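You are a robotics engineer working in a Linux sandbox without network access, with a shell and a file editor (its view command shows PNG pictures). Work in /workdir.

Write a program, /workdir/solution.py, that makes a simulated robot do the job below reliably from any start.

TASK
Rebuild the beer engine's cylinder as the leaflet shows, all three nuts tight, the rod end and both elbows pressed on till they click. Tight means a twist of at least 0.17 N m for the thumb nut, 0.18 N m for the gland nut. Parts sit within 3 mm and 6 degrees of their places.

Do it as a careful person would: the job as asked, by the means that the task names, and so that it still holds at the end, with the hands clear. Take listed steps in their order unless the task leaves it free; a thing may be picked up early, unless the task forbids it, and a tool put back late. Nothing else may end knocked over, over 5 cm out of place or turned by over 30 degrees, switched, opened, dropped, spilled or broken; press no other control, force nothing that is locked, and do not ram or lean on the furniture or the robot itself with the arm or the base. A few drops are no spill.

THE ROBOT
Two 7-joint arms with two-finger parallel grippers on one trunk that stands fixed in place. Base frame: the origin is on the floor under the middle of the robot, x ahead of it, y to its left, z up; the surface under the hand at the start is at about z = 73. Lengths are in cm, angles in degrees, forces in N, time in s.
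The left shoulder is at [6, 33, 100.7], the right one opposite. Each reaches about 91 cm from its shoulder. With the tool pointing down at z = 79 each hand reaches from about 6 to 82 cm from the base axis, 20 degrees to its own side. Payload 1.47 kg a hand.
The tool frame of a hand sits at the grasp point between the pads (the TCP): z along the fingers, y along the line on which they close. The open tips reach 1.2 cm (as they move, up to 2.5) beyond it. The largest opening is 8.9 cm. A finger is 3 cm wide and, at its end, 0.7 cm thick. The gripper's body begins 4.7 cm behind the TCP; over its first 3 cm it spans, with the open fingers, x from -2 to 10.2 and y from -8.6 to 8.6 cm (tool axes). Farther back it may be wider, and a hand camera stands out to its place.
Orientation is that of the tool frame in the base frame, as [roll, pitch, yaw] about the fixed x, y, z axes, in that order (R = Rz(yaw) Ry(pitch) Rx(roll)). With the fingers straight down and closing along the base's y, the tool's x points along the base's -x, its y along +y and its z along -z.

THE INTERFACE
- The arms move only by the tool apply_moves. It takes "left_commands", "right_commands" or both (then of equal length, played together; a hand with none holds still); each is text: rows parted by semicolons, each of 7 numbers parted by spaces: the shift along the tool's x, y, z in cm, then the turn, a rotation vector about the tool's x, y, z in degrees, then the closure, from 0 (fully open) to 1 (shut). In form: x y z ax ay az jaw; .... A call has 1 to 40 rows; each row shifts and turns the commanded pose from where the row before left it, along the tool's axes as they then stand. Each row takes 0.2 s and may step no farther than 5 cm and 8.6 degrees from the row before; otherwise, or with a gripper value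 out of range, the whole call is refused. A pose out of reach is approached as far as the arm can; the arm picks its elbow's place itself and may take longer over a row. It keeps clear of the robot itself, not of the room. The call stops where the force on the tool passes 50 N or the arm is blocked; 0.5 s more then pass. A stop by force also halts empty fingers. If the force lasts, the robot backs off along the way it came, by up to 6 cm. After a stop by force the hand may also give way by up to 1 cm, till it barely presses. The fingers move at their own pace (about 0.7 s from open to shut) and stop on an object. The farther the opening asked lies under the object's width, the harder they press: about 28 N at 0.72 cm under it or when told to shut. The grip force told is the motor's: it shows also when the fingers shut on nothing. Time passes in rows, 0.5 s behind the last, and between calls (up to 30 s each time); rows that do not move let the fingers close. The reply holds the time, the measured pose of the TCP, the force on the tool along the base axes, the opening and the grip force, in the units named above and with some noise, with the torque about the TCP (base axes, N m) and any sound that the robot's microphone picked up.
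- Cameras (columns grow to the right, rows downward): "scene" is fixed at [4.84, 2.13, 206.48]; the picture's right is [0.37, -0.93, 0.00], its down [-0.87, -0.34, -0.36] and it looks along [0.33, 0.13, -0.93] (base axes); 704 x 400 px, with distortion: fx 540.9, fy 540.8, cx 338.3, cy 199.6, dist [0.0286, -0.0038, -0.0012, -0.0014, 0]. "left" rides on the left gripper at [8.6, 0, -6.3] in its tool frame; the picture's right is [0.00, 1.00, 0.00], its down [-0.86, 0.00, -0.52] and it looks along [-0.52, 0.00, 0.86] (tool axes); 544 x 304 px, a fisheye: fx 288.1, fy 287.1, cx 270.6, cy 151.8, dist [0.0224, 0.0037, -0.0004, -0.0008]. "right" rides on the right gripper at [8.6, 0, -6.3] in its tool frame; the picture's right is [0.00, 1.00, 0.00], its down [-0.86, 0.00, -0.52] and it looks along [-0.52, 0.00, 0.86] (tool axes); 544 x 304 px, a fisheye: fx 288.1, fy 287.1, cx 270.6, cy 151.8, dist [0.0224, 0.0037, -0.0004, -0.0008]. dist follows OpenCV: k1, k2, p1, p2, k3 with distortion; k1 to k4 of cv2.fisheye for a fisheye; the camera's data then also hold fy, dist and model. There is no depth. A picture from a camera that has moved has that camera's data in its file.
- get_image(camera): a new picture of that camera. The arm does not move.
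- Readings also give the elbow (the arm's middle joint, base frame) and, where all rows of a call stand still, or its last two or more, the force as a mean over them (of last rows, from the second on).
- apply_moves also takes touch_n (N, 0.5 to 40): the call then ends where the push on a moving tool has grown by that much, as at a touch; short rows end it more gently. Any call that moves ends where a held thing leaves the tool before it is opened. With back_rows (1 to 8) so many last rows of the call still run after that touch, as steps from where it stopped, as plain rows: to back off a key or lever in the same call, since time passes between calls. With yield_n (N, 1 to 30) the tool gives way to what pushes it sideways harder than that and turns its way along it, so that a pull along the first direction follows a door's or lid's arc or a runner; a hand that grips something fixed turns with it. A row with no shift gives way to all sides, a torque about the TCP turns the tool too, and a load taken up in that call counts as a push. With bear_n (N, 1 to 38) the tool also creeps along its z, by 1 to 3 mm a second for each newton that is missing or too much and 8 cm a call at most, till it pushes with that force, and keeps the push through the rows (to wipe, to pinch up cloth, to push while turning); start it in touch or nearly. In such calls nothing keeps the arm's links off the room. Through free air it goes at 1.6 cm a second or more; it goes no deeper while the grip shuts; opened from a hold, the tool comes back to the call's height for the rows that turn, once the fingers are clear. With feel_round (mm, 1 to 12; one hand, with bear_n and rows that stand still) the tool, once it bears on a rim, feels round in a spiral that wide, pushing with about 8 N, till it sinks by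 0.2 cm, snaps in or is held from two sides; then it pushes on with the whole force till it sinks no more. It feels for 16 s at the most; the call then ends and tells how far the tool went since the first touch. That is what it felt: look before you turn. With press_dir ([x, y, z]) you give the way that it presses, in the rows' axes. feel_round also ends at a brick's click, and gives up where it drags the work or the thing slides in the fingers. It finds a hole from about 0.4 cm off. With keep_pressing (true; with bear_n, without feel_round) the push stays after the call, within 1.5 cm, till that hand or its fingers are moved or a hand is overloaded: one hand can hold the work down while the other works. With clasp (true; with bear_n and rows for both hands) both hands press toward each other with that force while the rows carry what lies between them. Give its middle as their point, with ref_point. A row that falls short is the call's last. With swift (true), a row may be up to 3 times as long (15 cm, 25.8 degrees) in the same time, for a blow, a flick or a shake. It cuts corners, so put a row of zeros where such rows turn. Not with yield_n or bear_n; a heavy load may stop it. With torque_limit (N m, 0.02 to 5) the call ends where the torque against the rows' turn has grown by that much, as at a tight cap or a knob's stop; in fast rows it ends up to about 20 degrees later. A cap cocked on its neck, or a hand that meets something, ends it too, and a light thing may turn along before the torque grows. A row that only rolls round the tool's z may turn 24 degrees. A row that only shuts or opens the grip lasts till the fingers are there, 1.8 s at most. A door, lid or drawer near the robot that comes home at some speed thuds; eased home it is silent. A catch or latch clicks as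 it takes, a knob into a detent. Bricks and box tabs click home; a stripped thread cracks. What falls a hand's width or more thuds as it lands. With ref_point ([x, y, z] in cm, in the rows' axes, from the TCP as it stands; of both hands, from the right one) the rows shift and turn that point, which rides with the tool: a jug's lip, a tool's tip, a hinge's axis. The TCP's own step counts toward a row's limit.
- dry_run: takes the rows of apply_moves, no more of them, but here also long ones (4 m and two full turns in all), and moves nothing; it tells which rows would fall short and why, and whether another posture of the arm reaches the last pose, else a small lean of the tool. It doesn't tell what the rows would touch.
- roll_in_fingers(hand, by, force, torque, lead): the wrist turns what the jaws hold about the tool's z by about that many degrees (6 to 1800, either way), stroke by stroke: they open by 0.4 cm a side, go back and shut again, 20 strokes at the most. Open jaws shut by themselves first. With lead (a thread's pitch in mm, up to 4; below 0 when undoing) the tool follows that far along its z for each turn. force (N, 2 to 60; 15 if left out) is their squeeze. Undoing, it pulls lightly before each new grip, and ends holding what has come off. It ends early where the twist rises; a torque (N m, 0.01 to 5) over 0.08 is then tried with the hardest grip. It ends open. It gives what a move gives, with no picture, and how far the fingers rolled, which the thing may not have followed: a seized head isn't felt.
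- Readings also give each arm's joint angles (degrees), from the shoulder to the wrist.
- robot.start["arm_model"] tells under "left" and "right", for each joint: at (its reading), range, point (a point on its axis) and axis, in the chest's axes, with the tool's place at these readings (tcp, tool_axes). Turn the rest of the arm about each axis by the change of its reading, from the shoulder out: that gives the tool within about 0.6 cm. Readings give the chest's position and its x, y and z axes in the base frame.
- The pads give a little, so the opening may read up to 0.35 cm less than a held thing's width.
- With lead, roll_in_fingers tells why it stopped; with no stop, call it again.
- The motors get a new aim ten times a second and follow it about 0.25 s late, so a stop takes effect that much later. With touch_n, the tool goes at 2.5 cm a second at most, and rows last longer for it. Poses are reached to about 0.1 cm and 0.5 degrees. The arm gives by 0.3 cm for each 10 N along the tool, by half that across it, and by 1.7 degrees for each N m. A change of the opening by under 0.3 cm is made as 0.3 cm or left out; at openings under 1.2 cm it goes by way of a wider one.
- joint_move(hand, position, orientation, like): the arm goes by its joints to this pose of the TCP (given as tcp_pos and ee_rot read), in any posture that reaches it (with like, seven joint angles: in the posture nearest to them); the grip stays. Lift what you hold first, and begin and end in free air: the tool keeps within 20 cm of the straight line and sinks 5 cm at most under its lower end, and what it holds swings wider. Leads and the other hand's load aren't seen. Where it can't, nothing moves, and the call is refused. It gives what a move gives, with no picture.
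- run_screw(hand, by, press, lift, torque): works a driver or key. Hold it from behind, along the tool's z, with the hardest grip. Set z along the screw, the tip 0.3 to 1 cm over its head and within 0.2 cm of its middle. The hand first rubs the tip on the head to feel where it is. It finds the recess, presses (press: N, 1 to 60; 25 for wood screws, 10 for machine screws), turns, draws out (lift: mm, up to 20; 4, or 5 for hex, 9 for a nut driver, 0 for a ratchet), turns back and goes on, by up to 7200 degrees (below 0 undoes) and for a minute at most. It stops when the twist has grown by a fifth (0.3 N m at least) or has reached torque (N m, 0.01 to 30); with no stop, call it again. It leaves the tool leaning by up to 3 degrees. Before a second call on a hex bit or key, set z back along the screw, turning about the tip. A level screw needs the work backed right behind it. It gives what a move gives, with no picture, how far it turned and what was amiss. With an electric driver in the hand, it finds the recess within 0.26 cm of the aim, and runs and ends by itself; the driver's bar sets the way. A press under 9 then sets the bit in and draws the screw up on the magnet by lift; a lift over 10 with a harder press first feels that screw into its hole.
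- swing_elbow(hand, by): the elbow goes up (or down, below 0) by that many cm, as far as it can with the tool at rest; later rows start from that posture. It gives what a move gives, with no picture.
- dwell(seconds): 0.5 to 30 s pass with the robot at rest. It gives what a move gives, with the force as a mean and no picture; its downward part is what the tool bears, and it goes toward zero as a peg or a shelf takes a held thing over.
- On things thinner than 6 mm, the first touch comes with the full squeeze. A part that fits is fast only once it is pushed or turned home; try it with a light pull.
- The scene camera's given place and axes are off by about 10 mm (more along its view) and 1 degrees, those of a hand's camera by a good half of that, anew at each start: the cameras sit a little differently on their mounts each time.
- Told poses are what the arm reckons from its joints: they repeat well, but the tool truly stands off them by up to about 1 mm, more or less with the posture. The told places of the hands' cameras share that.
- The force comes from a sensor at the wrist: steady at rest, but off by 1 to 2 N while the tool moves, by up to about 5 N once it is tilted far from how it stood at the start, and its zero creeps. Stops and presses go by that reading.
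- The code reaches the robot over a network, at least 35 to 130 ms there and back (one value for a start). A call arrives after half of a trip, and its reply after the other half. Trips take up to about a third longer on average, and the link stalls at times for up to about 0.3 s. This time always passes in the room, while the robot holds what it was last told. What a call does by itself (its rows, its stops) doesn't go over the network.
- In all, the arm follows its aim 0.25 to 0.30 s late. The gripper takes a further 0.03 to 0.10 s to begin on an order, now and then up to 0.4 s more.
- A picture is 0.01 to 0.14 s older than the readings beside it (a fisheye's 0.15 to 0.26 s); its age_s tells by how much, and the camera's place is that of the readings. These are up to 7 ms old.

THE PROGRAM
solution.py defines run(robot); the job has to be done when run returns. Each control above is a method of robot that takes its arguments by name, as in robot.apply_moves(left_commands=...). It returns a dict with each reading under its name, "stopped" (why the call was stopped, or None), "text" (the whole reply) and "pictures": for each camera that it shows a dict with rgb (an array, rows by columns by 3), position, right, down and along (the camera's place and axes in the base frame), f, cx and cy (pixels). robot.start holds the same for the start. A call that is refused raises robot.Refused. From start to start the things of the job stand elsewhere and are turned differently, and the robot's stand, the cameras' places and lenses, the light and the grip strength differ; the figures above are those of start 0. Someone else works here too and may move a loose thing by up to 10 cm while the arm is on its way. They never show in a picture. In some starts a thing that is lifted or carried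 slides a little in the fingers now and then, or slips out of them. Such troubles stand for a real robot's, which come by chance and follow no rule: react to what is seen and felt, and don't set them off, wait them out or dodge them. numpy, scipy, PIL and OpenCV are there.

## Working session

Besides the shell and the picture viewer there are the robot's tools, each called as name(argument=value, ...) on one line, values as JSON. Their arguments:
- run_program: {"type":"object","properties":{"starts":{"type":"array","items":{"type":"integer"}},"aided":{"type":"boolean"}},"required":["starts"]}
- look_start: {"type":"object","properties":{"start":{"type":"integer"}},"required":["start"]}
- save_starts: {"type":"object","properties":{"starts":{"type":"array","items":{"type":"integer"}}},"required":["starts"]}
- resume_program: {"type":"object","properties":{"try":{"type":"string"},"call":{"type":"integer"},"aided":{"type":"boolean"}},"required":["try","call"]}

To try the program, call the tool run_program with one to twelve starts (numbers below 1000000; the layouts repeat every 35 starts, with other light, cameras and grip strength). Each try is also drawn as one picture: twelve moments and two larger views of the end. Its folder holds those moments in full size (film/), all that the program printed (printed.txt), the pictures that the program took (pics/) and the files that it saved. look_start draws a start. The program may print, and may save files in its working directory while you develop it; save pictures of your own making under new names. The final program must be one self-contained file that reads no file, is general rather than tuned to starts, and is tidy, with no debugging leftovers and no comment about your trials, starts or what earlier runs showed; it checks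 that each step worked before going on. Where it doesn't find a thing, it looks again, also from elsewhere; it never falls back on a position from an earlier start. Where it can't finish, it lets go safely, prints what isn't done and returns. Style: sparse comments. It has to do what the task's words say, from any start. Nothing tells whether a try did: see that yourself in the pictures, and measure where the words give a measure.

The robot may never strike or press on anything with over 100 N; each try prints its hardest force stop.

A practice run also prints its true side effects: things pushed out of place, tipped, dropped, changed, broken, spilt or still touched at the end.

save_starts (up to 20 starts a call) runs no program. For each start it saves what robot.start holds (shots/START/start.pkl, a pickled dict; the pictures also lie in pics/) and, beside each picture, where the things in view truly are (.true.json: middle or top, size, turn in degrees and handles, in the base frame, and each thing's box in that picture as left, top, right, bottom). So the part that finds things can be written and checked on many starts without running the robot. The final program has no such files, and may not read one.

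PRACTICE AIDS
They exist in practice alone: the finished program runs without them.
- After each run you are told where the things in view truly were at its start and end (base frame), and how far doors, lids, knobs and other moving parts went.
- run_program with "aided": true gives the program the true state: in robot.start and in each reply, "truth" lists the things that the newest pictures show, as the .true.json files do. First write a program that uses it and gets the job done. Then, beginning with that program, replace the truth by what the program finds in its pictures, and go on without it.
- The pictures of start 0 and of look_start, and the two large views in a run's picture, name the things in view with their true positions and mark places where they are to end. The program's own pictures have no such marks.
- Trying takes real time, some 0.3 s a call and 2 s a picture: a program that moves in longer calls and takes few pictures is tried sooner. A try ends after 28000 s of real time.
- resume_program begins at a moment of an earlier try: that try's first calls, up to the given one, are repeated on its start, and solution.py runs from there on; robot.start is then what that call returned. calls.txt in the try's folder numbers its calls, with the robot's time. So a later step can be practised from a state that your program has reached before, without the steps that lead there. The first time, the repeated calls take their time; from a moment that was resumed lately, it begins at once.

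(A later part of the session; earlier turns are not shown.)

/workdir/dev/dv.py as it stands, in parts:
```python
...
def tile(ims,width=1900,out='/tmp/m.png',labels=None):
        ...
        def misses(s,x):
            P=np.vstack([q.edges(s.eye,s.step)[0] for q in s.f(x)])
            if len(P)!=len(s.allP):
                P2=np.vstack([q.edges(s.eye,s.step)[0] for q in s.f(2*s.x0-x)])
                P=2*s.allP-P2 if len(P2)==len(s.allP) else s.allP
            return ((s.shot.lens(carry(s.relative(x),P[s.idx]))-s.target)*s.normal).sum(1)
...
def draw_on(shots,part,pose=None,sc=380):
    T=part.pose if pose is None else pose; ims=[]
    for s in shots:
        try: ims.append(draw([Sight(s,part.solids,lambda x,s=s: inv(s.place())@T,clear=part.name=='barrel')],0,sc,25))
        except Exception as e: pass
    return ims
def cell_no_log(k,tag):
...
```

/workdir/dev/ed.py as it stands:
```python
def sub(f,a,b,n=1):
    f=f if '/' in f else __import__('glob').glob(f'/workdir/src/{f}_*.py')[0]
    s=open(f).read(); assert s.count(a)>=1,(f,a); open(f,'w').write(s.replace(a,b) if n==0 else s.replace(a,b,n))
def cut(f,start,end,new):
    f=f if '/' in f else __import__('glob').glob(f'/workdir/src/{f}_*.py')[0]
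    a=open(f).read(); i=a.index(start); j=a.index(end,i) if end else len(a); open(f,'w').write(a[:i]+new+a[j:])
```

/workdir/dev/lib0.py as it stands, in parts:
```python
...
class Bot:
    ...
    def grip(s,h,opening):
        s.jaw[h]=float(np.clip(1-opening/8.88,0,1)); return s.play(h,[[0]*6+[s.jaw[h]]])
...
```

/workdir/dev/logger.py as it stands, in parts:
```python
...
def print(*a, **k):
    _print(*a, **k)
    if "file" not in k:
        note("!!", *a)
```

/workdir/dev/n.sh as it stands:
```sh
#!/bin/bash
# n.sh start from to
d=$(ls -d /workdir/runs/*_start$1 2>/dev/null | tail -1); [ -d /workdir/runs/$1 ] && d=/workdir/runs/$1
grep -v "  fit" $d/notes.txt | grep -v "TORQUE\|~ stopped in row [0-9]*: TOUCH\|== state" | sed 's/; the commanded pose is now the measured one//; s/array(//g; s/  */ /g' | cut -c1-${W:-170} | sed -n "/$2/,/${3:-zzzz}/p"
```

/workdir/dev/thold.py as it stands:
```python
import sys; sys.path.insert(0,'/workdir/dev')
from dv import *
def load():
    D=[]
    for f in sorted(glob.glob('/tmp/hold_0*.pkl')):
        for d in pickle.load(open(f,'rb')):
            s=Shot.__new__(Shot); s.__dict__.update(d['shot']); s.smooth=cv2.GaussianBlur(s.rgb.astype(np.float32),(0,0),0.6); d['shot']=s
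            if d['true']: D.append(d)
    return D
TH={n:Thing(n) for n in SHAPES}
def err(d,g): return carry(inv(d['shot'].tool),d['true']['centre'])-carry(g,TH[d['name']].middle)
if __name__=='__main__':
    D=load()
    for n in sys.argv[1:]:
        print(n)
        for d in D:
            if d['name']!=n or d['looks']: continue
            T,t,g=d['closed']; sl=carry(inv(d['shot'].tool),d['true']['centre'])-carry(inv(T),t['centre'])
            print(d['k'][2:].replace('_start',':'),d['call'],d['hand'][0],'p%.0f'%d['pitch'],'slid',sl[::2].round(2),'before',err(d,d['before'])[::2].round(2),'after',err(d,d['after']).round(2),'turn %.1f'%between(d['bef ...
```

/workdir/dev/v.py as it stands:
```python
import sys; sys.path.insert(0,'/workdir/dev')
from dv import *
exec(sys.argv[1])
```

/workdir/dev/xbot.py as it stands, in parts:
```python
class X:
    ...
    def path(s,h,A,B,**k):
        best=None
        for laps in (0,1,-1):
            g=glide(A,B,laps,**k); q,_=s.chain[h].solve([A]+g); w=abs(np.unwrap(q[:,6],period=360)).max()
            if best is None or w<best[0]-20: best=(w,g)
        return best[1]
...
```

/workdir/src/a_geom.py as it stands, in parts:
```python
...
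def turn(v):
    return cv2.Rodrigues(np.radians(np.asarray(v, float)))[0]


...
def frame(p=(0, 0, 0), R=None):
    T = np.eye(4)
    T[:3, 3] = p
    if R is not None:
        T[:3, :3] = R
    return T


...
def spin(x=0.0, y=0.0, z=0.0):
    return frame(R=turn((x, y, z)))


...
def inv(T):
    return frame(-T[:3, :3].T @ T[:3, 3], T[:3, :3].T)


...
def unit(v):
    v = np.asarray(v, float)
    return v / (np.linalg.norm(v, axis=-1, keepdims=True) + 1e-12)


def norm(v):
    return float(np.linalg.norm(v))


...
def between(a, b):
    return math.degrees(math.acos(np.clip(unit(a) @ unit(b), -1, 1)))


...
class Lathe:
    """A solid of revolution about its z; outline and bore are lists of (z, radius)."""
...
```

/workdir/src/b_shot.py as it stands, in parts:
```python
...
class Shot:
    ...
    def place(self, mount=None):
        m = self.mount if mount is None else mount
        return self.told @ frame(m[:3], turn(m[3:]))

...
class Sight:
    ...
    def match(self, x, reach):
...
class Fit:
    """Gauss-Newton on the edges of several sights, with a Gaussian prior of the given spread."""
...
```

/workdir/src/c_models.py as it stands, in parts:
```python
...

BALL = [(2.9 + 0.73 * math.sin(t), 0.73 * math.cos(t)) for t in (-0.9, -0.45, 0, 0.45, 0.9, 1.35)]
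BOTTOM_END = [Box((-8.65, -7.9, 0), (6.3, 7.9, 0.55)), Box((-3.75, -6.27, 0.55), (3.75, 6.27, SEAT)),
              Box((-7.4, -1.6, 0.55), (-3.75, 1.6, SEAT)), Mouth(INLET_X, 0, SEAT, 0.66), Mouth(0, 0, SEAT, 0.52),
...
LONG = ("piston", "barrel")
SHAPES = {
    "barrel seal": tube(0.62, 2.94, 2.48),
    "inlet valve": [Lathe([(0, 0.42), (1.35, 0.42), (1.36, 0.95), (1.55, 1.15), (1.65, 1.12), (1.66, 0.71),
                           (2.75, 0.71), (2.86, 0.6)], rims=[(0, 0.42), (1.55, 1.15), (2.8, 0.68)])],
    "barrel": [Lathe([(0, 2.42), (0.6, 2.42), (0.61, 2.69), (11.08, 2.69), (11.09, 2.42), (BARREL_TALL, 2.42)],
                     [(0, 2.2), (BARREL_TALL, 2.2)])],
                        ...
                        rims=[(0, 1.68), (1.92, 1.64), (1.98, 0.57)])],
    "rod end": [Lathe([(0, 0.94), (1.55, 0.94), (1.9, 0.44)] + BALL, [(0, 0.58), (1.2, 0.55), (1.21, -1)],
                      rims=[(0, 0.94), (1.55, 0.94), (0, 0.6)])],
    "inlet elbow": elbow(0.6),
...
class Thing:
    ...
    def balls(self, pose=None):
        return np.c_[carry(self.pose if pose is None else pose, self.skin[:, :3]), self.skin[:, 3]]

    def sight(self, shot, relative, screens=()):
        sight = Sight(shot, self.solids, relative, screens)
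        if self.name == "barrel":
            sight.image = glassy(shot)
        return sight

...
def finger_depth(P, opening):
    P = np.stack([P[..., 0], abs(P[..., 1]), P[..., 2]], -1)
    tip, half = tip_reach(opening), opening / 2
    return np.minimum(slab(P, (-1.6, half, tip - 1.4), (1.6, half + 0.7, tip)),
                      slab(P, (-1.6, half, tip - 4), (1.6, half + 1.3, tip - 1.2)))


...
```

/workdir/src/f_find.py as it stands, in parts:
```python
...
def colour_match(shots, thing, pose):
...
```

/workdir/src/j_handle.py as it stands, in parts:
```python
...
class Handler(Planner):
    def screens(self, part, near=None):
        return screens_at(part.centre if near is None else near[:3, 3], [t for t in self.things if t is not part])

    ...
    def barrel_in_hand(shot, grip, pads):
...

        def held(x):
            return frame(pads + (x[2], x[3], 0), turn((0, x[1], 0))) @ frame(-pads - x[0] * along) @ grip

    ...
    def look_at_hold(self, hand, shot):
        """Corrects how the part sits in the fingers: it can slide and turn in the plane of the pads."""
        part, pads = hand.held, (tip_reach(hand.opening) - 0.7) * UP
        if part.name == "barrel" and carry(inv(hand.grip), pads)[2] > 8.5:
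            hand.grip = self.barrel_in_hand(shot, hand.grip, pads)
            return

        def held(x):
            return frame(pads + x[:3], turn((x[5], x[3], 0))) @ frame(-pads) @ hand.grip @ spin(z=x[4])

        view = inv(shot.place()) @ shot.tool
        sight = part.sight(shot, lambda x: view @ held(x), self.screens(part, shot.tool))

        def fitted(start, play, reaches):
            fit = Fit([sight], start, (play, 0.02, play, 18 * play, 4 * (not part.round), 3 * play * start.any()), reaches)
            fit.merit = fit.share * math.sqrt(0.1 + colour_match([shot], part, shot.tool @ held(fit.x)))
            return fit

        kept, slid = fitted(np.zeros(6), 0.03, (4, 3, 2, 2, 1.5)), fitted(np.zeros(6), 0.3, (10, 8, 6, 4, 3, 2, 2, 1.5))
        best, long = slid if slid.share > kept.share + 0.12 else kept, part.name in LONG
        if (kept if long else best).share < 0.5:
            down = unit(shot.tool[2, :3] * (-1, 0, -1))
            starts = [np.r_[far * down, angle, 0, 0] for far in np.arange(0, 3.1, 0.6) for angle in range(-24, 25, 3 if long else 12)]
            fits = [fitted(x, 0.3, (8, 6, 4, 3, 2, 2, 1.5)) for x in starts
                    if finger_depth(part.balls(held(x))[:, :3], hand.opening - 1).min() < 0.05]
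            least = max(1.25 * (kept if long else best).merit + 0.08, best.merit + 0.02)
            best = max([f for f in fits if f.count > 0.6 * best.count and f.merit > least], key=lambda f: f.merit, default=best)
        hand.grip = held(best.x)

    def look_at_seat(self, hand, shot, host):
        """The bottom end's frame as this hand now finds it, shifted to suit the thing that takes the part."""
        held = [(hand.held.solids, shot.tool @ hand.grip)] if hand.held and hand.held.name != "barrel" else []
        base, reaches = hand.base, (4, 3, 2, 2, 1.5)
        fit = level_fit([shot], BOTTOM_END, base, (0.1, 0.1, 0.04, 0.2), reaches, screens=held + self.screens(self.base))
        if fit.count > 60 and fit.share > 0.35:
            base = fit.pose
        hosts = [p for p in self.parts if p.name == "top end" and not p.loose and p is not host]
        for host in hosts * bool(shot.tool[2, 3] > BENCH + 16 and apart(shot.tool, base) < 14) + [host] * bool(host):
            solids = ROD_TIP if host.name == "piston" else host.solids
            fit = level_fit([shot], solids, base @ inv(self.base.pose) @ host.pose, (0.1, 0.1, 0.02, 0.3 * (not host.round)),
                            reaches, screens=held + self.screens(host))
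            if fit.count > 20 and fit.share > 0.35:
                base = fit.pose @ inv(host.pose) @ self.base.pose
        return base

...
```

```bash
cd /workdir && sed -n 60,207p src/i_plan.py
```

```text
            way = [above(T @ spin(z=roll) @ grip.pose, seat.release) for roll in seat.rolls]
            ways.append(way + [above(T @ grip.pose, z) for z in heights] + [way[0] @ shift(z=-HOVER)])
        scores = self.rate(hand, ways, grip.slack, self.balls([part])) + [worth for _, worth in options]
        return scores.max(), options[scores.argmax()][0]

    def choose(self, part, seat, more=()):
        """The best single move that brings the part to the seat."""
        best = None
        for grip in sorted([*grips(part), *more], key=lambda g: g.cost):
            if best is not None and best.score > 4.3 + seat.worth.max() - grip.cost:
                break
            for hand in self.workers if seat.allows(grip) else ():
                taking, take = self.takes(hand, part, grip, [part.pose])
                if taking[0] > BARRED / 2:
                    seating, end = self.seats(hand, part, grip, seat)
                    score = taking[0] + seating - grip.cost
                    if score > (BARRED / 2 if best is None else best.score):
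                        best = Move(score, hand, grip, take[0], seat, end)
        return best

    def ends(self, part, seat, among=None):
        """The hands and grips that can seat the part, with their scores."""
        found = [(hand, grip, self.seats(hand, part, grip, seat)[0] - grip.cost)
                 for grip in (grips(part) if among is None else among) for hand in self.workers]
        return [f for f in found if f[2] > BARRED / 2]

    def stopover(self, part, seat, ends):
        """The seat, with each of its poses worth what the best move onward from it scores."""
        seat.worth = np.full(len(seat.poses), BARRED)
        for hand, grip, score in ends:
            seat.worth = np.maximum(seat.worth, self.takes(hand, part, grip, [hand.base @ T for T in seat.poses])[0] + score)
        return seat if seat.worth.max() > BARRED / 2 else None

    def holes(self, part):
        """The holes of the wooden block in which a part with a stem can stand to be gripped anew."""
        block = inv(self.base.pose) @ self.block.pose
        if part.name == "inlet valve":
            return Seat([block @ shift(z=BLOCK_TOP - 1.35)], release=1.9, host=self.block)
        poses = [block @ shift(0, y, BLOCK_TOP - STEM) @ spin(z=yaw)
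                 for y in ((0,) if part.name == "inlet elbow" else (-6, 6)) for yaw in range(0, 360, 15)]
        return Seat(poses, [STEM], release=0.6, host=self.block)

    def from_edge(self, P):
        """How far inside the bench's edge the points lie."""
        depth = cv2.distanceTransform(np.pad(self.top, 1), cv2.DIST_L2, 3) * self.plan.cell
        cells = ((P - self.plan.P[0, 0]) @ self.plan.origin[:3, :3]) / self.plan.cell + 1
        return sample(depth, cells[:, None, 1::-1])[:, 0]

    def free_spots(self, part, count=4):
        """Empty places on the bench, in the bottom end's frame, that the arms reach with ease."""
        P = self.plan.P[::10, ::10].reshape(-1, 3) * (1, 1, 0)
        inside, balls = self.from_edge(P), self.balls([part])[::3]
        room = cdist(P[:, :2], balls[:, :2]).min(1) - np.hypot(*part.skin[:, :2].T).max()
        far = np.array([np.linalg.norm(P[:, :2] - h.chain.shoulder[:2], axis=1) for h in self.workers])
        local = carry(inv(self.base.pose), P)
        score = np.minimum(room, 10) + np.minimum(inside, 10) / 2 - abs(far - 50).min(0) / 3 - np.maximum(far - 66, 0).max(0) / 2
        if part.pose is not None:
            score -= np.linalg.norm(P[:, :2] - part.centre[:2], axis=1) / 10
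        score[(room < 3.5) | (inside < 3 + np.hypot(*part.skin[:, :2].T).max()) | (local[:, 0] > 12)] = BARRED
        spots = []
        while len(spots) < count and score.max() > BARRED:
            spots.append(shift(*local[score.argmax(), :2]))
            score[np.linalg.norm(P - P[score.argmax()], axis=1) < 12] = BARRED
        return spots

    @staticmethod
    def bench_seat(poses, drop):
        def allows(grip):
            return any((T @ grip.pose)[2, 2] < -0.3 and grip.low(T) + drop > 0 for T in (poses[0], poses[-1]))

        return Seat(poses, release=drop, allows=allows)

    def stands(self, part, ends):
        """Places where a part can be put down the usual way up so that one of the ends can go on."""
        fallen = abs(part.tilt - between(rests(part)[0][:3, 2], UP)) > 25
        seats = (self.bench_seat([spot @ T for T in rests(part, 30)], drop) for spot in self.free_spots(part)
                 for drop in (DROPS.get(part.name, (0,)) if fallen else (0,)))
        if fallen and part.name == "inlet valve":
            seats = [self.holes(part)]
        return filter(None, (self.stopover(part, seat, ends) for seat in seats))

    def other_grips(self, part):
        """The grips of a lying part that a hand can apply where it lies."""
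        ways = lying_grips(part, part.pose, True) if part.tilt > 20 else []
        ways += limb_grips(part) if part.name.endswith("elbow") else []
        return [grip for grip in ways
                if any(self.takes(hand, part, grip, [part.pose])[0][0] > BARRED / 2 for hand in self.workers)]

    def first_move(self, part, seats):
        more = self.other_grips(part)
        return next(filter(None, (self.choose(part, seat, more) for seat in seats)), None)

    def move_aside(self, part, ends=None):
        if ends is None:
            ends = [(hand, grip, -grip.cost) for grip in grips(part) for hand in self.workers]
        return self.first_move(part, self.stands(part, ends))

    def move_out(self, part):
        """A move that takes a part to an open place just as it lies."""
        balls = part.balls()
        rest = frame(-np.r_[part.centre[:2], (balls[:, 2] - balls[:, 3]).min()]) @ part.pose
        spots = [spot for spot in self.free_spots(part) if apart(self.base.pose @ spot, frame(part.centre)) > 6]
        return self.first_move(part, (self.bench_seat([spot @ spin(z=yaw) @ rest for yaw in range(0, 360, 30)], 0.1) for spot in spots))

    def move_halfway(self, part, ends):
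        """A move that lays a fallen part on its side so that the next one can stand it up."""
        for tilt in (tilt for tilt in TUMBLES.get(part.name, ()) if 20 < tilt < 160):
            more, others = self.other_grips(part), self.balls([part])[::3, :3]
            sides = [T for T in rests(part, 30, True) if abs(between(T[:3, 2], UP) - tilt) < 1]
            ways, onward = sorted(lying_grips(part, sides[0], True), key=lambda g: (g.low(np.eye(4)) < -0.45, g.cost)), []
            for seat in islice(self.stands(part, ends), 2):
                onward += self.ends(part, seat, [g for g in ways if g.pitch < 80 and seat.allows(g)][:20])
            for spot in self.free_spots(part):
                poses = [spot @ T for T in sides if cdist(part.balls(self.base.pose @ spot @ T)[::3, :3], others).min() > 2]
                side = poses and self.stopover(part, self.bench_seat(poses, DROPS.get(part.name, (0,))[-1]), onward)
                move = side and self.choose(part, side, more)
                if move:
                    return move
        return None

    def next_move(self, part, seat):
        """The move to the seat, or else to a place from which the seat can be reached."""
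        if part.name.endswith("elbow") and part.pose[2, 2] < 0.9:
            seat = self.stopover(part, self.holes(part), self.ends(part, seat))
        if part.tilt > 120:
            part.flip()
        move = seat and self.choose(part, seat)
        if move or not seat:
            return move
        ends = self.ends(part, seat)
        move = self.move_aside(part, ends)
        if not move and 60 < part.tilt < 120 and part.flip():
            move = self.move_aside(part, ends)
        return move or self.move_halfway(part, ends) or self.move_out(part)

    def in_the_way(self, part):
        """Whether the part lies on a flat one, or could hardly be taken once the cylinder stands."""
        for flat in self.parts:
            if flat is not part and flat.name in ("barrel seal", "piston flap") and part.centre[2] > flat.centre[2]:
                if cdist(part.balls()[:, :2], flat.pose[None, :2, 3]).min() < flat.solids[0].outline[0, 1] - 0.1:
                    return True
        if part.name in ("inlet valve", "barrel", "piston"):
            return False
        self.tower.pose = self.base.pose
        more = lying_grips(part, part.pose) if abs(part.pose[2, 2]) < 0.6 else []
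        handy = any(self.takes(hand, part, grip, [part.pose])[0][0] > 0.9 for grip in grips(part) + more for hand in self.workers)
        self.tower.pose = None
        return not handy
```

```bash
cd /workdir && python3 dev/v.py "
show_pics(22,lo=47,hi=66,f=1.1)
c,S=cell_of(22,'01'); p=part_of(c,'outlet elbow'); B=inv(c.base.pose); print(B@p.pose)
for i in range(46,250):
    n,kw,r=c.log[i]
    if 'bear_n' in kw:
        h=[k for k in kw if 'commands' in k][0].split('_')[0]
        a,b=B@pose_of(c.log[i-1][2],h),B@pose_of(r,h)
        print(i,h,carry(a,2.44*UP).round(1),carry(b,2.44*UP).round(1),'z',a[:3,2].round(1),'x',a[:3,0].round(1),r[h+'_wrist_force'])
"
```

```text
[[-0.516 -0.17  -0.84  -4.661]
 [ 0.82   0.184 -0.542  6.108]
 [ 0.246 -0.968  0.044  1.283]
 [ 0.     0.     0.     1.   ]]
53 right [-6.3  5.   2.4] [-8.5  6.4  2.4] z [-0. -0. -1.] x [-0.  1. -0.] [-0.3, 0.3, 3.4]
77 right [-6.1  4.7  2.4] [-8.   6.4  1.6] z [-0. -0. -1.] x [ 0.9  0.5 -0. ] [-0.3, 0.2, -0.1]
103 right [-6.4  3.7  3.4] [-8.8  4.2  3.8] z [ 0. -0. -1.] x [0.9 0.5 0. ] [-0.9, -0.7, 3.3]
127 right [-7.   5.2  3.8] [-9.1  4.   3.6] z [ 0.  0. -1.] x [0.9 0.5 0. ] [-0.9, -0.9, 2.0]
159 right [-5.9  4.1  2.4] [-7.5  6.   2.2] z [ 0.  0. -1.] x [0.7 0.7 0. ] [-0.6, 0.2, 2.6]
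183 right [-5.6  4.5  2.3] [-8.   5.3  1.9] z [ 0.  0. -1.] x [0.7 0.7 0. ] [-0.5, -0.2, 0.0]
209 right [-6.   4.2  2.3] [-7.9  5.7  2. ] z [-0. -0. -1.] x [ 0.7  0.7 -0. ] [-0.6, 0.0, 0.6]
235 right [-5.4  4.2  3. ] [-7.3  5.7  0.9] z [-0.  0. -1.] x [0.9 0.5 0. ] [-0.4, -0.1, 0.2]
```

View /tmp/m.png

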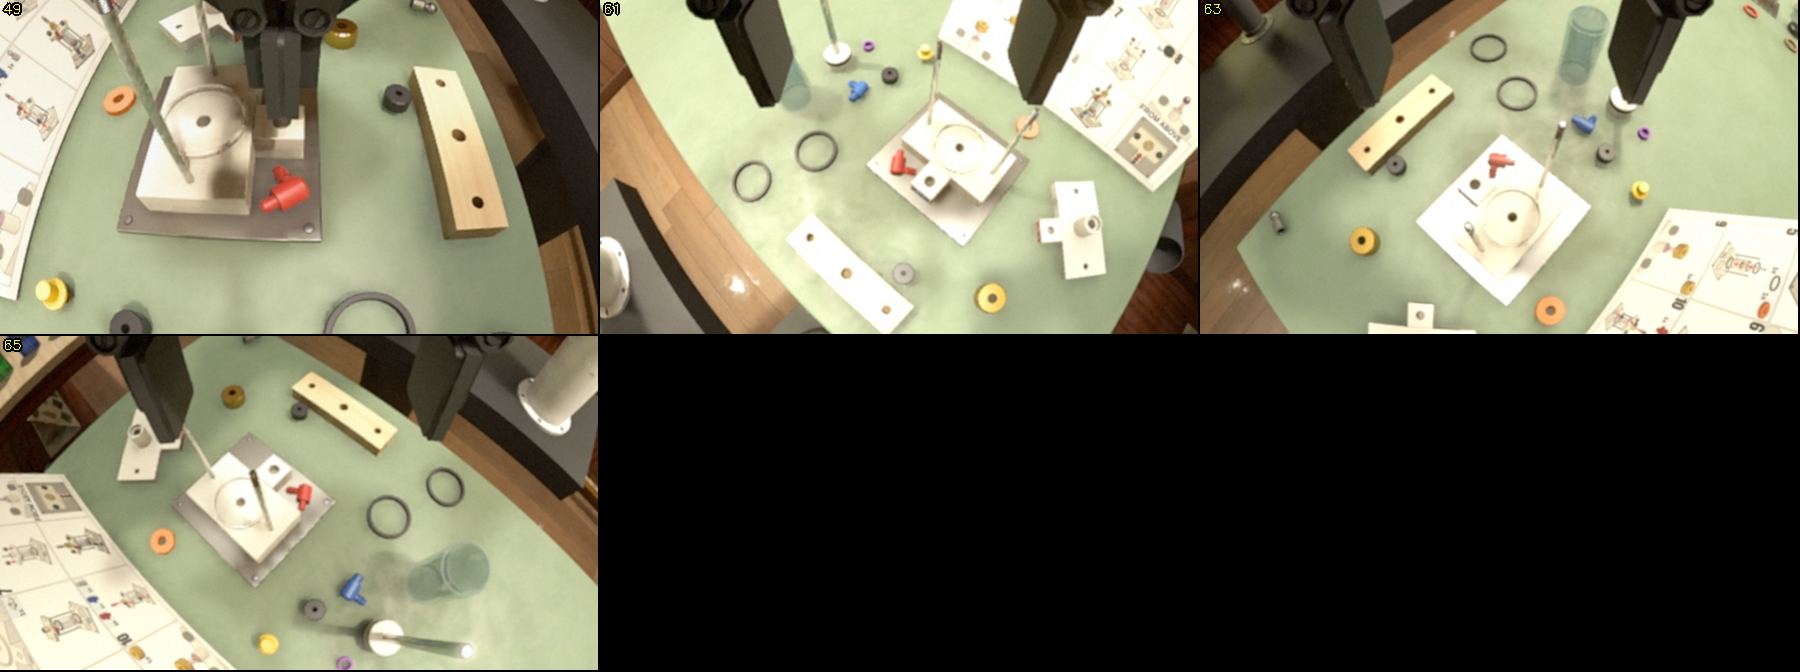

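```bash
cd /workdir && sed -n 1,30p src/a_geom.py && cat dev/ed.py && cat > /tmp/e.py <<'EOF'
import sys; sys.path.insert(0,'/workdir/dev')
from ed import *
sub('c','BALL = [(2.9 + 0.73 * math.sin(t), 0.73 * math.cos(t)) for t in (-0.9, -0.45, 0, 0.45, 0.9, 1.35)]\n','')
sub('c','''    "rod end": [Lathe([(0, 0.94), (1.55, 0.94), (1.9, 0.44)] + BALL, [(0, 0.58), (1.2, 0.55), (1.21, -1)],
                      rims=[(0, 0.94), (1.55, 0.94), (0, 0.6)])],''','''    "rod end": [Lathe([(0, 0.94), (1.5, 0.94), (1.9, 0.46), (2.25, 0.46), (2.6, 0.79), (3.1, 0.79), (3.6, 0.4)],
                      [(0, 0.58), (1.2, 0.55), (1.21, -1)], rims=[(0, 0.94), (1.5, 0.94), (0, 0.6), (3.1, 0.79), (3.6, 0.4)])],''')
sub('j','''        best, long = slid if slid.share > kept.share + 0.12 else kept, part.name in LONG
        if (kept if long else best).share < 0.5:
            down = unit(shot.tool[2, :3] * (-1, 0, -1))
            starts = [np.r_[far * down, angle, 0, 0] for far in np.arange(0, 3.1, 0.6) for angle in range(-24, 25, 3 if long else 12)]
''','''        best, long = slid if slid.share > kept.share + 0.12 and shows(slid) else kept, part.name in LONG
        if (kept if long else best).share < 0.5:
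            down, angles = unit(shot.tool[2, :3] * (-1, 0, -1)), range(-24, 25, 3) if long else range(-60, 61, 12)
            starts = [np.r_[far * down, angle, 0, 0] for far in np.arange(0, 3.1, 0.6) for angle in angles]
''')
sub('j','''            least = max(1.25 * (kept if long else best).merit + 0.08, best.merit + 0.02)
            best = max([f for f in fits if f.count > 0.6 * best.count and f.merit > least], key=lambda f: f.merit, default=best)
''','''            least = max(1.25 * (kept if long else best).merit + 0.08, slid.merit + 0.02)
            best = max([f for f in fits if f.count > 0.6 * best.count and f.merit > least and shows(f)], key=lambda f: f.merit, default=best)
''')
sub('j','''            return fit

        kept, slid =''','''            return fit

        def shows(fit):
            """A change that hardly moves the outline tells nothing, save that of a seal, which always gives a little."""
            sight.match(np.zeros(6), 1)
            return part.name == "barrel seal" or abs(sight.misses(fit.x) - sight.misses(np.zeros(6))).sum() > 2.5 * len(sight.P)

        kept, slid =''')
EOF
python3 /tmp/e.py; cat > dev/thold2.py <<'EOF'
import sys; sys.path.insert(0,'/workdir/dev')
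from thold import *
D=load(); names=sys.argv[2:] or list(SHAPES); slide=float(sys.argv[1])
c=cell_no_log(11,'01')
class H: pass
for n in names:
    out=[]
    for d in D:
        if d['name']!=n or (d['looks'] and slide) or n=='barrel': continue
        for t,l in zip(c.things,d['loose']): t.pose=None; t.loose=l
        for i,T in d['screens']: c.things[i].pose=T
        s=d['shot']; h=H(); h.held=TH[n]; h.opening=d['opening']
        down=unit(s.tool[2,:3]*(-1,0,-1)); g0=d['closed'][2]; h.grip=frame(-slide*down)@g0
        c.look_at_hold(h,s); e=err(d,h.grip); e0=err(d,g0); tn=between(h.grip[:3,2],g0[:3,2])
        out.append(norm(e-e0))
        if not slide and (norm(e-e0)>0.08 or tn>2 or norm(e)>0.3) and n!='barrel seal': print('  ',d['k'][9:],d['call'],d['looks'],e0[::2].round(2),e[::2].round(2),'turn %.0f'%tn,'true tilt',d['true']['tilt'])
    if slide: print(n,np.sort(out).round(2))
    else: print(n,len(out))
EOF
export OMP_NUM_THREADS=1 OPENBLAS_NUM_THREADS=1; (python3 dev/thold2.py 0.4 > /tmp/o2.txt 2>&1 &) ; time python3 dev/thold2.py 0; sleep 20; cat /tmp/o2.txt
```

```text
"""Rebuilds the beer engine's cylinder. Lengths in cm, angles in degrees, base frame."""
import math
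from contextlib import suppress
from itertools import chain, islice, product

import cv2
import numpy as np
from scipy.spatial.distance import cdist
from scipy.spatial.transform import Rotation

HANDS = ("left", "right")
UP = np.array([0.0, 0.0, 1.0])
DOWN = np.diag([-1.0, 1.0, -1.0])
WIDEST = 8.88
CAMERA = np.array([8.6, 0.0, -6.3])
HOVER, CLOSE, MARGIN = 7.0, 3.7, 1.6
GIVE = np.array([0.015, 0.015, 0.03])


class Trouble(Exception):
    """A step did not work."""


# ---------------------------------------------------------------- frames

def turn(v):
    return cv2.Rodrigues(np.radians(np.asarray(v, float)))[0]


def turn_of(R):
def sub(f,a,b,n=1):
    f=f if '/' in f else __import__('glob').glob(f'/workdir/src/{f}_*.py')[0]
    s=open(f).read(); assert s.count(a)>=1,(f,a); open(f,'w').write(s.replace(a,b) if n==0 else s.replace(a,b,n))
def cut(f,start,end,new):
    f=f if '/' in f else __import__('glob').glob(f'/workdir/src/{f}_*.py')[0]
    a=open(f).read(); i=a.index(start); j=a.index(end,i) if end else len(a); open(f,'w').write(a[:i]+new+a[j:])
barrel seal 24
   11 60 0 [-0.04 -0.01] [ 0.68 -0.17] turn 48 true tilt 1
   17 69 1 [-0.08 -0.09] [ 0.06 -0.8 ] turn 12 true tilt 0
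   5 62 0 [ 0.05 -0.11] [ 0.17 -0.72] turn 13 true tilt 2
inlet valve 17
barrel 0
piston 24
   17 200 2 [ 0.08 -0.06] [0.04 0.  ] turn 13 true tilt 8
   17 202 3 [ 0.08 -0.09] [0.03 0.01] turn 12 true tilt 1
piston flap 21
top end 17
   17 337 1 [ 0.05 -0.01] [ 0.55 -0.94] turn 36 true tilt 0
   21 428 1 [-0.11 -0.26] [-0.08 -0.1 ] turn 3 true tilt 0
   5 415 1 [ 0.07 -0.18] [-0.07 -0.65] turn 36 true tilt 0
thumb nut 33
   16 555 0 [0.13 0.04] [-0.3  -0.26] turn 53 true tilt 0
rod seal 15
gland nut 14
   11 921 1 [ 0.42 -1.13] [-0.75 -1.43] turn 15 true tilt 55
   11 993 0 [-1.33  1.37] [-1.21  1.34] turn 8 true tilt 107
   11 995 1 [-1.33  1.38] [-1.07 -0.24] turn 41 true tilt 127
   11 1385 0 [ 0.  -0.1] [0.23 0.03] turn 8 true tilt 1
   16 785 0 [ 0.27 -0.16] [ 0.28 -0.15] turn 0 true tilt 1
   18 954 0 [-0.01 -0.07] [0.18 0.07] turn 7 true tilt 1
   18 956 1 [ 0.04 -0.1 ] [0.17 0.04] turn 4 true tilt 6
   18 969 2 [ 0.03 -0.09] [0.14 0.05] turn 4 true tilt 7
   21 842 0 [-0.15 -0.03] [-0.13  0.15] turn 7 true tilt 1
rod end 19
inlet elbow 32
outlet elbow 35
barrel seal [0.02 0.03 0.03 0.05 0.06 0.07 0.07 0.07 0.08 0.09 0.09 0.13 0.14 0.25 0.25 0.26 0.26 0.34 0.37 0.38 0.41 0.44 0.46 0.54]
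inlet valve [0.09 0.1  0.12 0.15 0.16 0.17 0.18 0.19 0.23 0.31 0.34 0.45 0.47 0.53]
barrel []
piston [0.4 0.4 0.4 0.4 0.4 0.4 0.4 0.4 0.4 0.4 0.4 0.4]
piston flap [0.   0.01 0.01 0.02 0.03 0.04 0.05 0.05 0.1  0.11 0.19 0.28 0.28]
top end [0.   0.03 0.04 0.05 0.06 0.08 0.11 0.36 0.39 0.39 0.4  0.41]
thumb nut [0.02 0.03 0.06 0.06 0.07 0.07 0.08 0.09 0.09 0.09 0.1  0.1  0.1  0.1  0.12 0.15 0.16 0.16 0.16 0.17 0.18 0.18 0.18 0.18]
rod seal [0.08 0.15 0.17 0.22 0.27 0.28 0.28 0.29 0.29 0.32 0.36 0.67]
gland nut [0.07 0.08 0.1  0.13 0.19 0.23 0.23 0.24 0.26 0.3  0.33 0.33]
rod end [0.13 0.16 0.16 0.17 0.22 0.24 0.26 0.26 0.28 0.33 0.34 0.38 0.4  0.67]
inlet elbow [0.03 0.04 0.04 0.07 0.07 0.07 0.07 0.08 0.08 0.1  0.11 0.12 0.13 0.14 0.15 0.15 0.17 0.17 0.18 0.19 0.19 0.22 0.38 0.4  0.4  0.4  0.4  0.4  0.4  0.4 ]
outlet elbow [0.05 0.05 0.07 0.11 0.11 0.11 0.15 0.15 0.18 0.2  0.2  0.21 0.22 0.23 0.23 0.23 0.26 0.27 0.27 0.27 0.29 0.4  0.4  0.4  0.4  0.4  0.4  0.4  0.4  0.4  0.41 0.43 0.82]
real	1m25.639s
user	1m23.627s
sys	0m1.307s
```

```bash
cd /workdir && cat > /tmp/e.py <<'EOF'
import sys; sys.path.insert(0,'/workdir/dev')
from ed import *
cut('j','''        def held(x):
            return frame(pads + x[:3]''','''    def look_at_seat(''','''        down, view = unit(shot.tool[2, :3] * (-1, 0, -1)), inv(shot.place()) @ shot.tool
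        ways = np.array([down, (0, 1, 0), np.cross(down, (0, 1, 0))])
        long, limp = part.name in LONG, part.name == "barrel seal"

        def held(x):
            return frame(pads + x[:3] @ ways, turn((x[5], x[3], 0))) @ frame(-pads) @ hand.grip @ spin(z=x[4])

        sight = part.sight(shot, lambda x: view @ held(x), self.screens(part, shot.tool))

        def fitted(far, angle, play, reaches):
            slide, across, tilt = play
            spread = slide, 0.02, across, tilt, 4 * (not part.round), 0.9 * bool(far or angle)
            fit = Fit([sight], (far, 0, 0, angle, 0, 0), spread, reaches)
            fit.merit = fit.share * math.sqrt(0.1 + colour_match([shot], part, shot.tool @ held(fit.x)))
            fit.shows = limp or abs(sight.misses(fit.x) - sight.misses(0 * fit.x)).sum() > 2 * fit.count
            return fit

        kept = fitted(0, 0, (0.03, 0.03, 0.5), (4, 3, 2, 2, 1.5))
        slid = fitted(0, 0, (0.3, 0.3 if limp else 0.04, 5.4 if limp or long else 1.5), (10, 8, 6, 4, 3, 2, 2, 1.5))
        best = slid if slid.share > kept.share + 0.12 and slid.shows else kept
        near = kept if long else max(kept, slid, key=lambda f: f.share)
        if near.share < 0.5:
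            starts = product(np.arange(0, 3.1, 0.6), range(-24, 25, 3 if long else 12))
            fits = [fitted(far, angle, (0.3, 0.3, 5.4), (8, 6, 4, 3, 2, 2, 1.5)) for far, angle in starts
                    if finger_depth(part.balls(held(np.r_[far, 0, 0, angle, 0, 0]))[:, :3], hand.opening - 1).min() < 0.05]
            least = max(1.25 * near.merit + 0.08, best.merit + 0.02)
            fits = [f for f in fits if f.count > 0.6 * best.count and f.merit > least and f.shows]
            best = max(fits, key=lambda f: f.merit, default=best)
        hand.grip = held(best.x)

''')
EOF
python3 /tmp/e.py; export OMP_NUM_THREADS=1 OPENBLAS_NUM_THREADS=1; (python3 dev/thold2.py 0.4 > /tmp/o2.txt 2>&1;  python3 dev/thold2.py 0.9 >> /tmp/o2.txt 2>&1 ) &  python3 dev/thold2.py 0; wait; sed 's/  */ /g; s/0\././g' /tmp/o2.txt
```

```text
barrel seal 24
   5 62 0 [ 0.05 -0.11] [ 0.18 -0.74] turn 12 true tilt 2
inlet valve 17
barrel 0
   21 202 0 [ 0.07 -0.  ] [ 0.44 -1.21] turn 2 true tilt 0
piston 24
   17 200 2 [ 0.08 -0.06] [ 0.11 -0.06] turn 14 true tilt 8
   17 202 3 [ 0.08 -0.09] [0.03 0.01] turn 12 true tilt 1
piston flap 21
top end 17
   17 337 1 [ 0.05 -0.01] [ 0.18 -0.59] turn 24 true tilt 0
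   21 428 1 [-0.11 -0.26] [-0.08 -0.1 ] turn 3 true tilt 0
   5 415 1 [ 0.07 -0.18] [ 0.03 -1.4 ] turn 0 true tilt 0
thumb nut 33
rod seal 15
gland nut 14
   11 921 1 [ 0.42 -1.13] [-0.75 -1.43] turn 15 true tilt 55
   11 993 0 [-1.33  1.37] [-1.46  0.96] turn 25 true tilt 107
   11 995 1 [-1.33  1.38] [-0.15 -0.77] turn 4 true tilt 127
   11 1385 0 [ 0.  -0.1] [ 0.11 -0.  ] turn 1 true tilt 1
   13 807 0 [ 0.13 -0.22] [ 0.07 -0.03] turn 2 true tilt 1
   16 785 0 [ 0.27 -0.16] [ 0.28 -0.15] turn 0 true tilt 1
   18 954 0 [-0.01 -0.07] [0.18 0.07] turn 7 true tilt 1
   18 956 1 [ 0.04 -0.1 ] [0.14 0.13] turn 8 true tilt 6
   18 969 2 [ 0.03 -0.09] [0.11 0.01] turn 0 true tilt 7
rod end 19
inlet elbow 32
outlet elbow 35
barrel seal [.02 .03 .03 .05 .06 .07 .07 .08 .08 .09 .09 .13 .14 .25 .25 .26 .26 .34 .37 .39 .41 .45 .46 .54]
inlet valve [.01 .02 .04 .04 .05 .06 .07 .08 .16 .17 .17 .22 .58 .78]
barrel []
piston [.4 .4 .4 .4 .4 .4 .4 .4 .4 .4 .4 1.53]
piston flap [.01 .01 .01 .01 .01 .01 .01 .02 .03 .04 .06 .07 .09]
top end [. .01 .03 .04 .04 .05 .07 .11 .11 .39 .4 .41]
thumb nut [.01 .01 .01 .01 .01 .01 .02 .02 .02 .03 .03 .03 .03 .04 .04 .04 .04 .04 .04 .05 .06 .06 .07 .12]
rod seal [.01 .02 .02 .06 .06 .06 .09 .17 .17 .22 .26 .3 ]
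gland nut [.01 .02 .02 .03 .03 .04 .04 .04 .07 .07 .19 .19]
rod end [.02 .02 .06 .09 .15 .17 .21 .24 .26 .27 .28 .4 .61 .75]
inlet elbow [.02 .02 .02 .02 .02 .03 .03 .04 .04 .05 .05 .05 .06 .06 .06 .07 .08 .08 .1 .13 .4 .4 .4 .4 .4 .4 .4 .4 .4 .4 ]
outlet elbow [.01 .02 .02 .03 .03 .03 .03 .03 .05 .06 .06 .07 .07 .07 .07 .08 .08 .11 .11 .11 .11 .15 .28 .39 .4 .4 .4 .4 .4 .4 .4 .4 .41]
barrel seal [.03 .04 .05 .06 .06 .07 .07 .08 .09 .11 .12 .13 .14 .17 .25 .26 .28 .29 .37 .39 .39 .47 .47 .51]
inlet valve [.09 .1 .1 .15 .18 .19 .21 .22 .23 .24 .24 .24 .29 .34]
barrel []
piston [.9 .9 .9 .9 .9 .9 .9 .9 .97 1.41 1.45 1.48]
piston flap [.02 .02 .02 .03 .04 .08 .08 .08 .13 .15 .16 .18 .22]
top end [. .01 .04 .04 .06 .06 .06 .08 .1 .11 .12 .13]
thumb nut [.01 .02 .03 .04 .06 .07 .08 .08 .08 .09 .09 .09 .1 .1 .11 .13 .14 .15 .15 .15 .16 .16 .17 .18]
rod seal [.16 .2 .24 .26 .26 .27 .29 .32 .33 .35 .35 .82]
gland nut [.05 .06 .07 .08 .09 .15 .18 .21 .22 .24 .3 .31]
rod end [.2 .23 .24 .25 .27 .28 .3 .33 .36 .36 .38 .43 .63 .78]
inlet elbow [.01 .04 .05 .05 .05 .05 .06 .06 .08 .08 .08 .09 .11 .11 .13 .17 .18 .18 .2 .22 .23 .37 .4 .45 .48 .48 .5 .54 .6 .9 ]
outlet elbow [.09 .1 .12 .12 .14 .14 .15 .16 .18 .18 .18 .2 .2 .2 .22 .23 .23 .26 .26 .29 .32 .37 .43 .47 .47 .48 .52 .55 .56 .59 .72 .9 .9 ]
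```

```bash
cd /workdir && cat > /tmp/a.py <<'EOF'
import sys; sys.path.insert(0,'/workdir/dev')
from thold import *
D=load(); ims=[];labs=[]
c=cell_no_log(11,'01')
class H: pass
for d in D:
    if (int(d['k'][9:]),d['call']) not in ((5,62),(21,202),(17,337),(5,415),(11,921),(18,954),(17,200),(17,202)): continue
    s=d['shot']; p=TH[d['name']]
    for t,l in zip(c.things,d['loose']): t.pose=None; t.loose=l
    for i,T in d['screens']: c.things[i].pose=T
    h=H(); h.held=p; h.opening=d['opening']; h.grip=d['closed'][2]; c.look_at_hold(h,s)
    print(d['k'],d['call'],'old',err(d,d['after']).round(2))
    for k,g in (('bef',d['closed'][2]),('new',h.grip)):
        ims+=draw_on([s],p,s.tool@g,330); labs.append(d['k'][9:]+k)
tile(ims,labels=labs)
EOF
python3 /tmp/a.py; for k in 5:62 21:202 17:337 5:415 11:921 17:202; do grep "^\[${k#*:}\]   fit look_at_hold" runs/034_start${k%:*}/notes.txt; done; W=150 dev/n.sh 17 "# piston" "# flap"
```

```text
034_start11 921 old [ 0.02 -0.   -1.72]
034_start17 200 old [ 0.06  0.02 -0.01]
034_start17 202 old [ 0.07 -0.02 -0.03]
034_start17 337 old [ 0.06 -0.03 -0.01]
034_start18 954 old [ 0.02 -0.03  0.22]
034_start21 202 old [ 0.18  0.01 -0.06]
034_start5 62 old [ 0.19  0.01 -0.17]
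034_start5 415 old [ 0.16 -0.   -0.15]
[62]   fit look_at_hold [-0.01 -0.   -0.01 -0.02  0.    0.  ] n 38 share 0.47
[62]   fit look_at_hold [-0.11 -0.    0.07 -2.05  0.    0.  ] n 34 share 0.67
[202]   fit look_at_hold [ 0.   -0.01 -0.    0.03  0.    0.  ] n 156 share 0.45
[202]   fit look_at_hold [ 0.05 -0.01 -0.05 -0.07  0.    0.  ] n 156 share 0.47
[202]   fit look_at_hold [ 0.05 -0.01 -0.04 -0.08  0.    0.  ] n 156 share 0.46
[337]   fit look_at_hold [ 0.  0.  0. -0.  0.  0.] n 13 share 0.40
[337]   fit look_at_hold [ 0.03  0.    0.03 -0.55  0.    0.  ] n 14 share 0.20
[337]   fit look_at_hold [ 0.03 -0.    0.06 -0.91  0.    0.  ] n 14 share 0.18
[415]   fit look_at_hold [-0. -0. -0. -0.  0.  0.] n 4 share 0.50
[415]   fit look_at_hold [-0.12 -0.   -0.13 -0.15  0.    0.  ] n 5 share 0.43
[921]   fit look_at_hold [ 0.   -0.    0.    0.01  0.    0.  ] n 74 share 0.15
[921]   fit look_at_hold [-0.13 -0.   -0.17  0.95  0.    0.  ] n 75 share 0.21
[921]   fit look_at_hold [ 0.1   0.    0.07 -1.17  0.    0.  ] n 77 share 0.19
[202]   fit look_at_hold [-0.01 -0.01 -0.02  0.08  0.    0.  ] n 142 share 0.96
[202]   fit look_at_hold [ 0.01 -0.01 -0.04  0.59  0.    0.  ] n 142 share 0.97
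[151] # piston
[151] move piston left p0 w1.0 s4.3 
[159] close True 1.0 27.8 err [ 0.1 -0.03 -0. ] tilt 0/0
[161] hold err [ 0.03 -0.01 -0. ] tilt 0/0
[164] hold err [ 0.06 -0.01 -0.06] tilt 0/0
[169] lower -0.02 [-0.27 0.01 1.64] err [ 0.06 0.02 -0. ] tilt 0/0
[172] seated piston (-0.0,-0.0,3.2-24.2 y-85 t0) saw ([-0.08, -0.06, -0.12]), 'tilt 0 yaw -0.0') merit 0.41 n 225
[172] # flap
```

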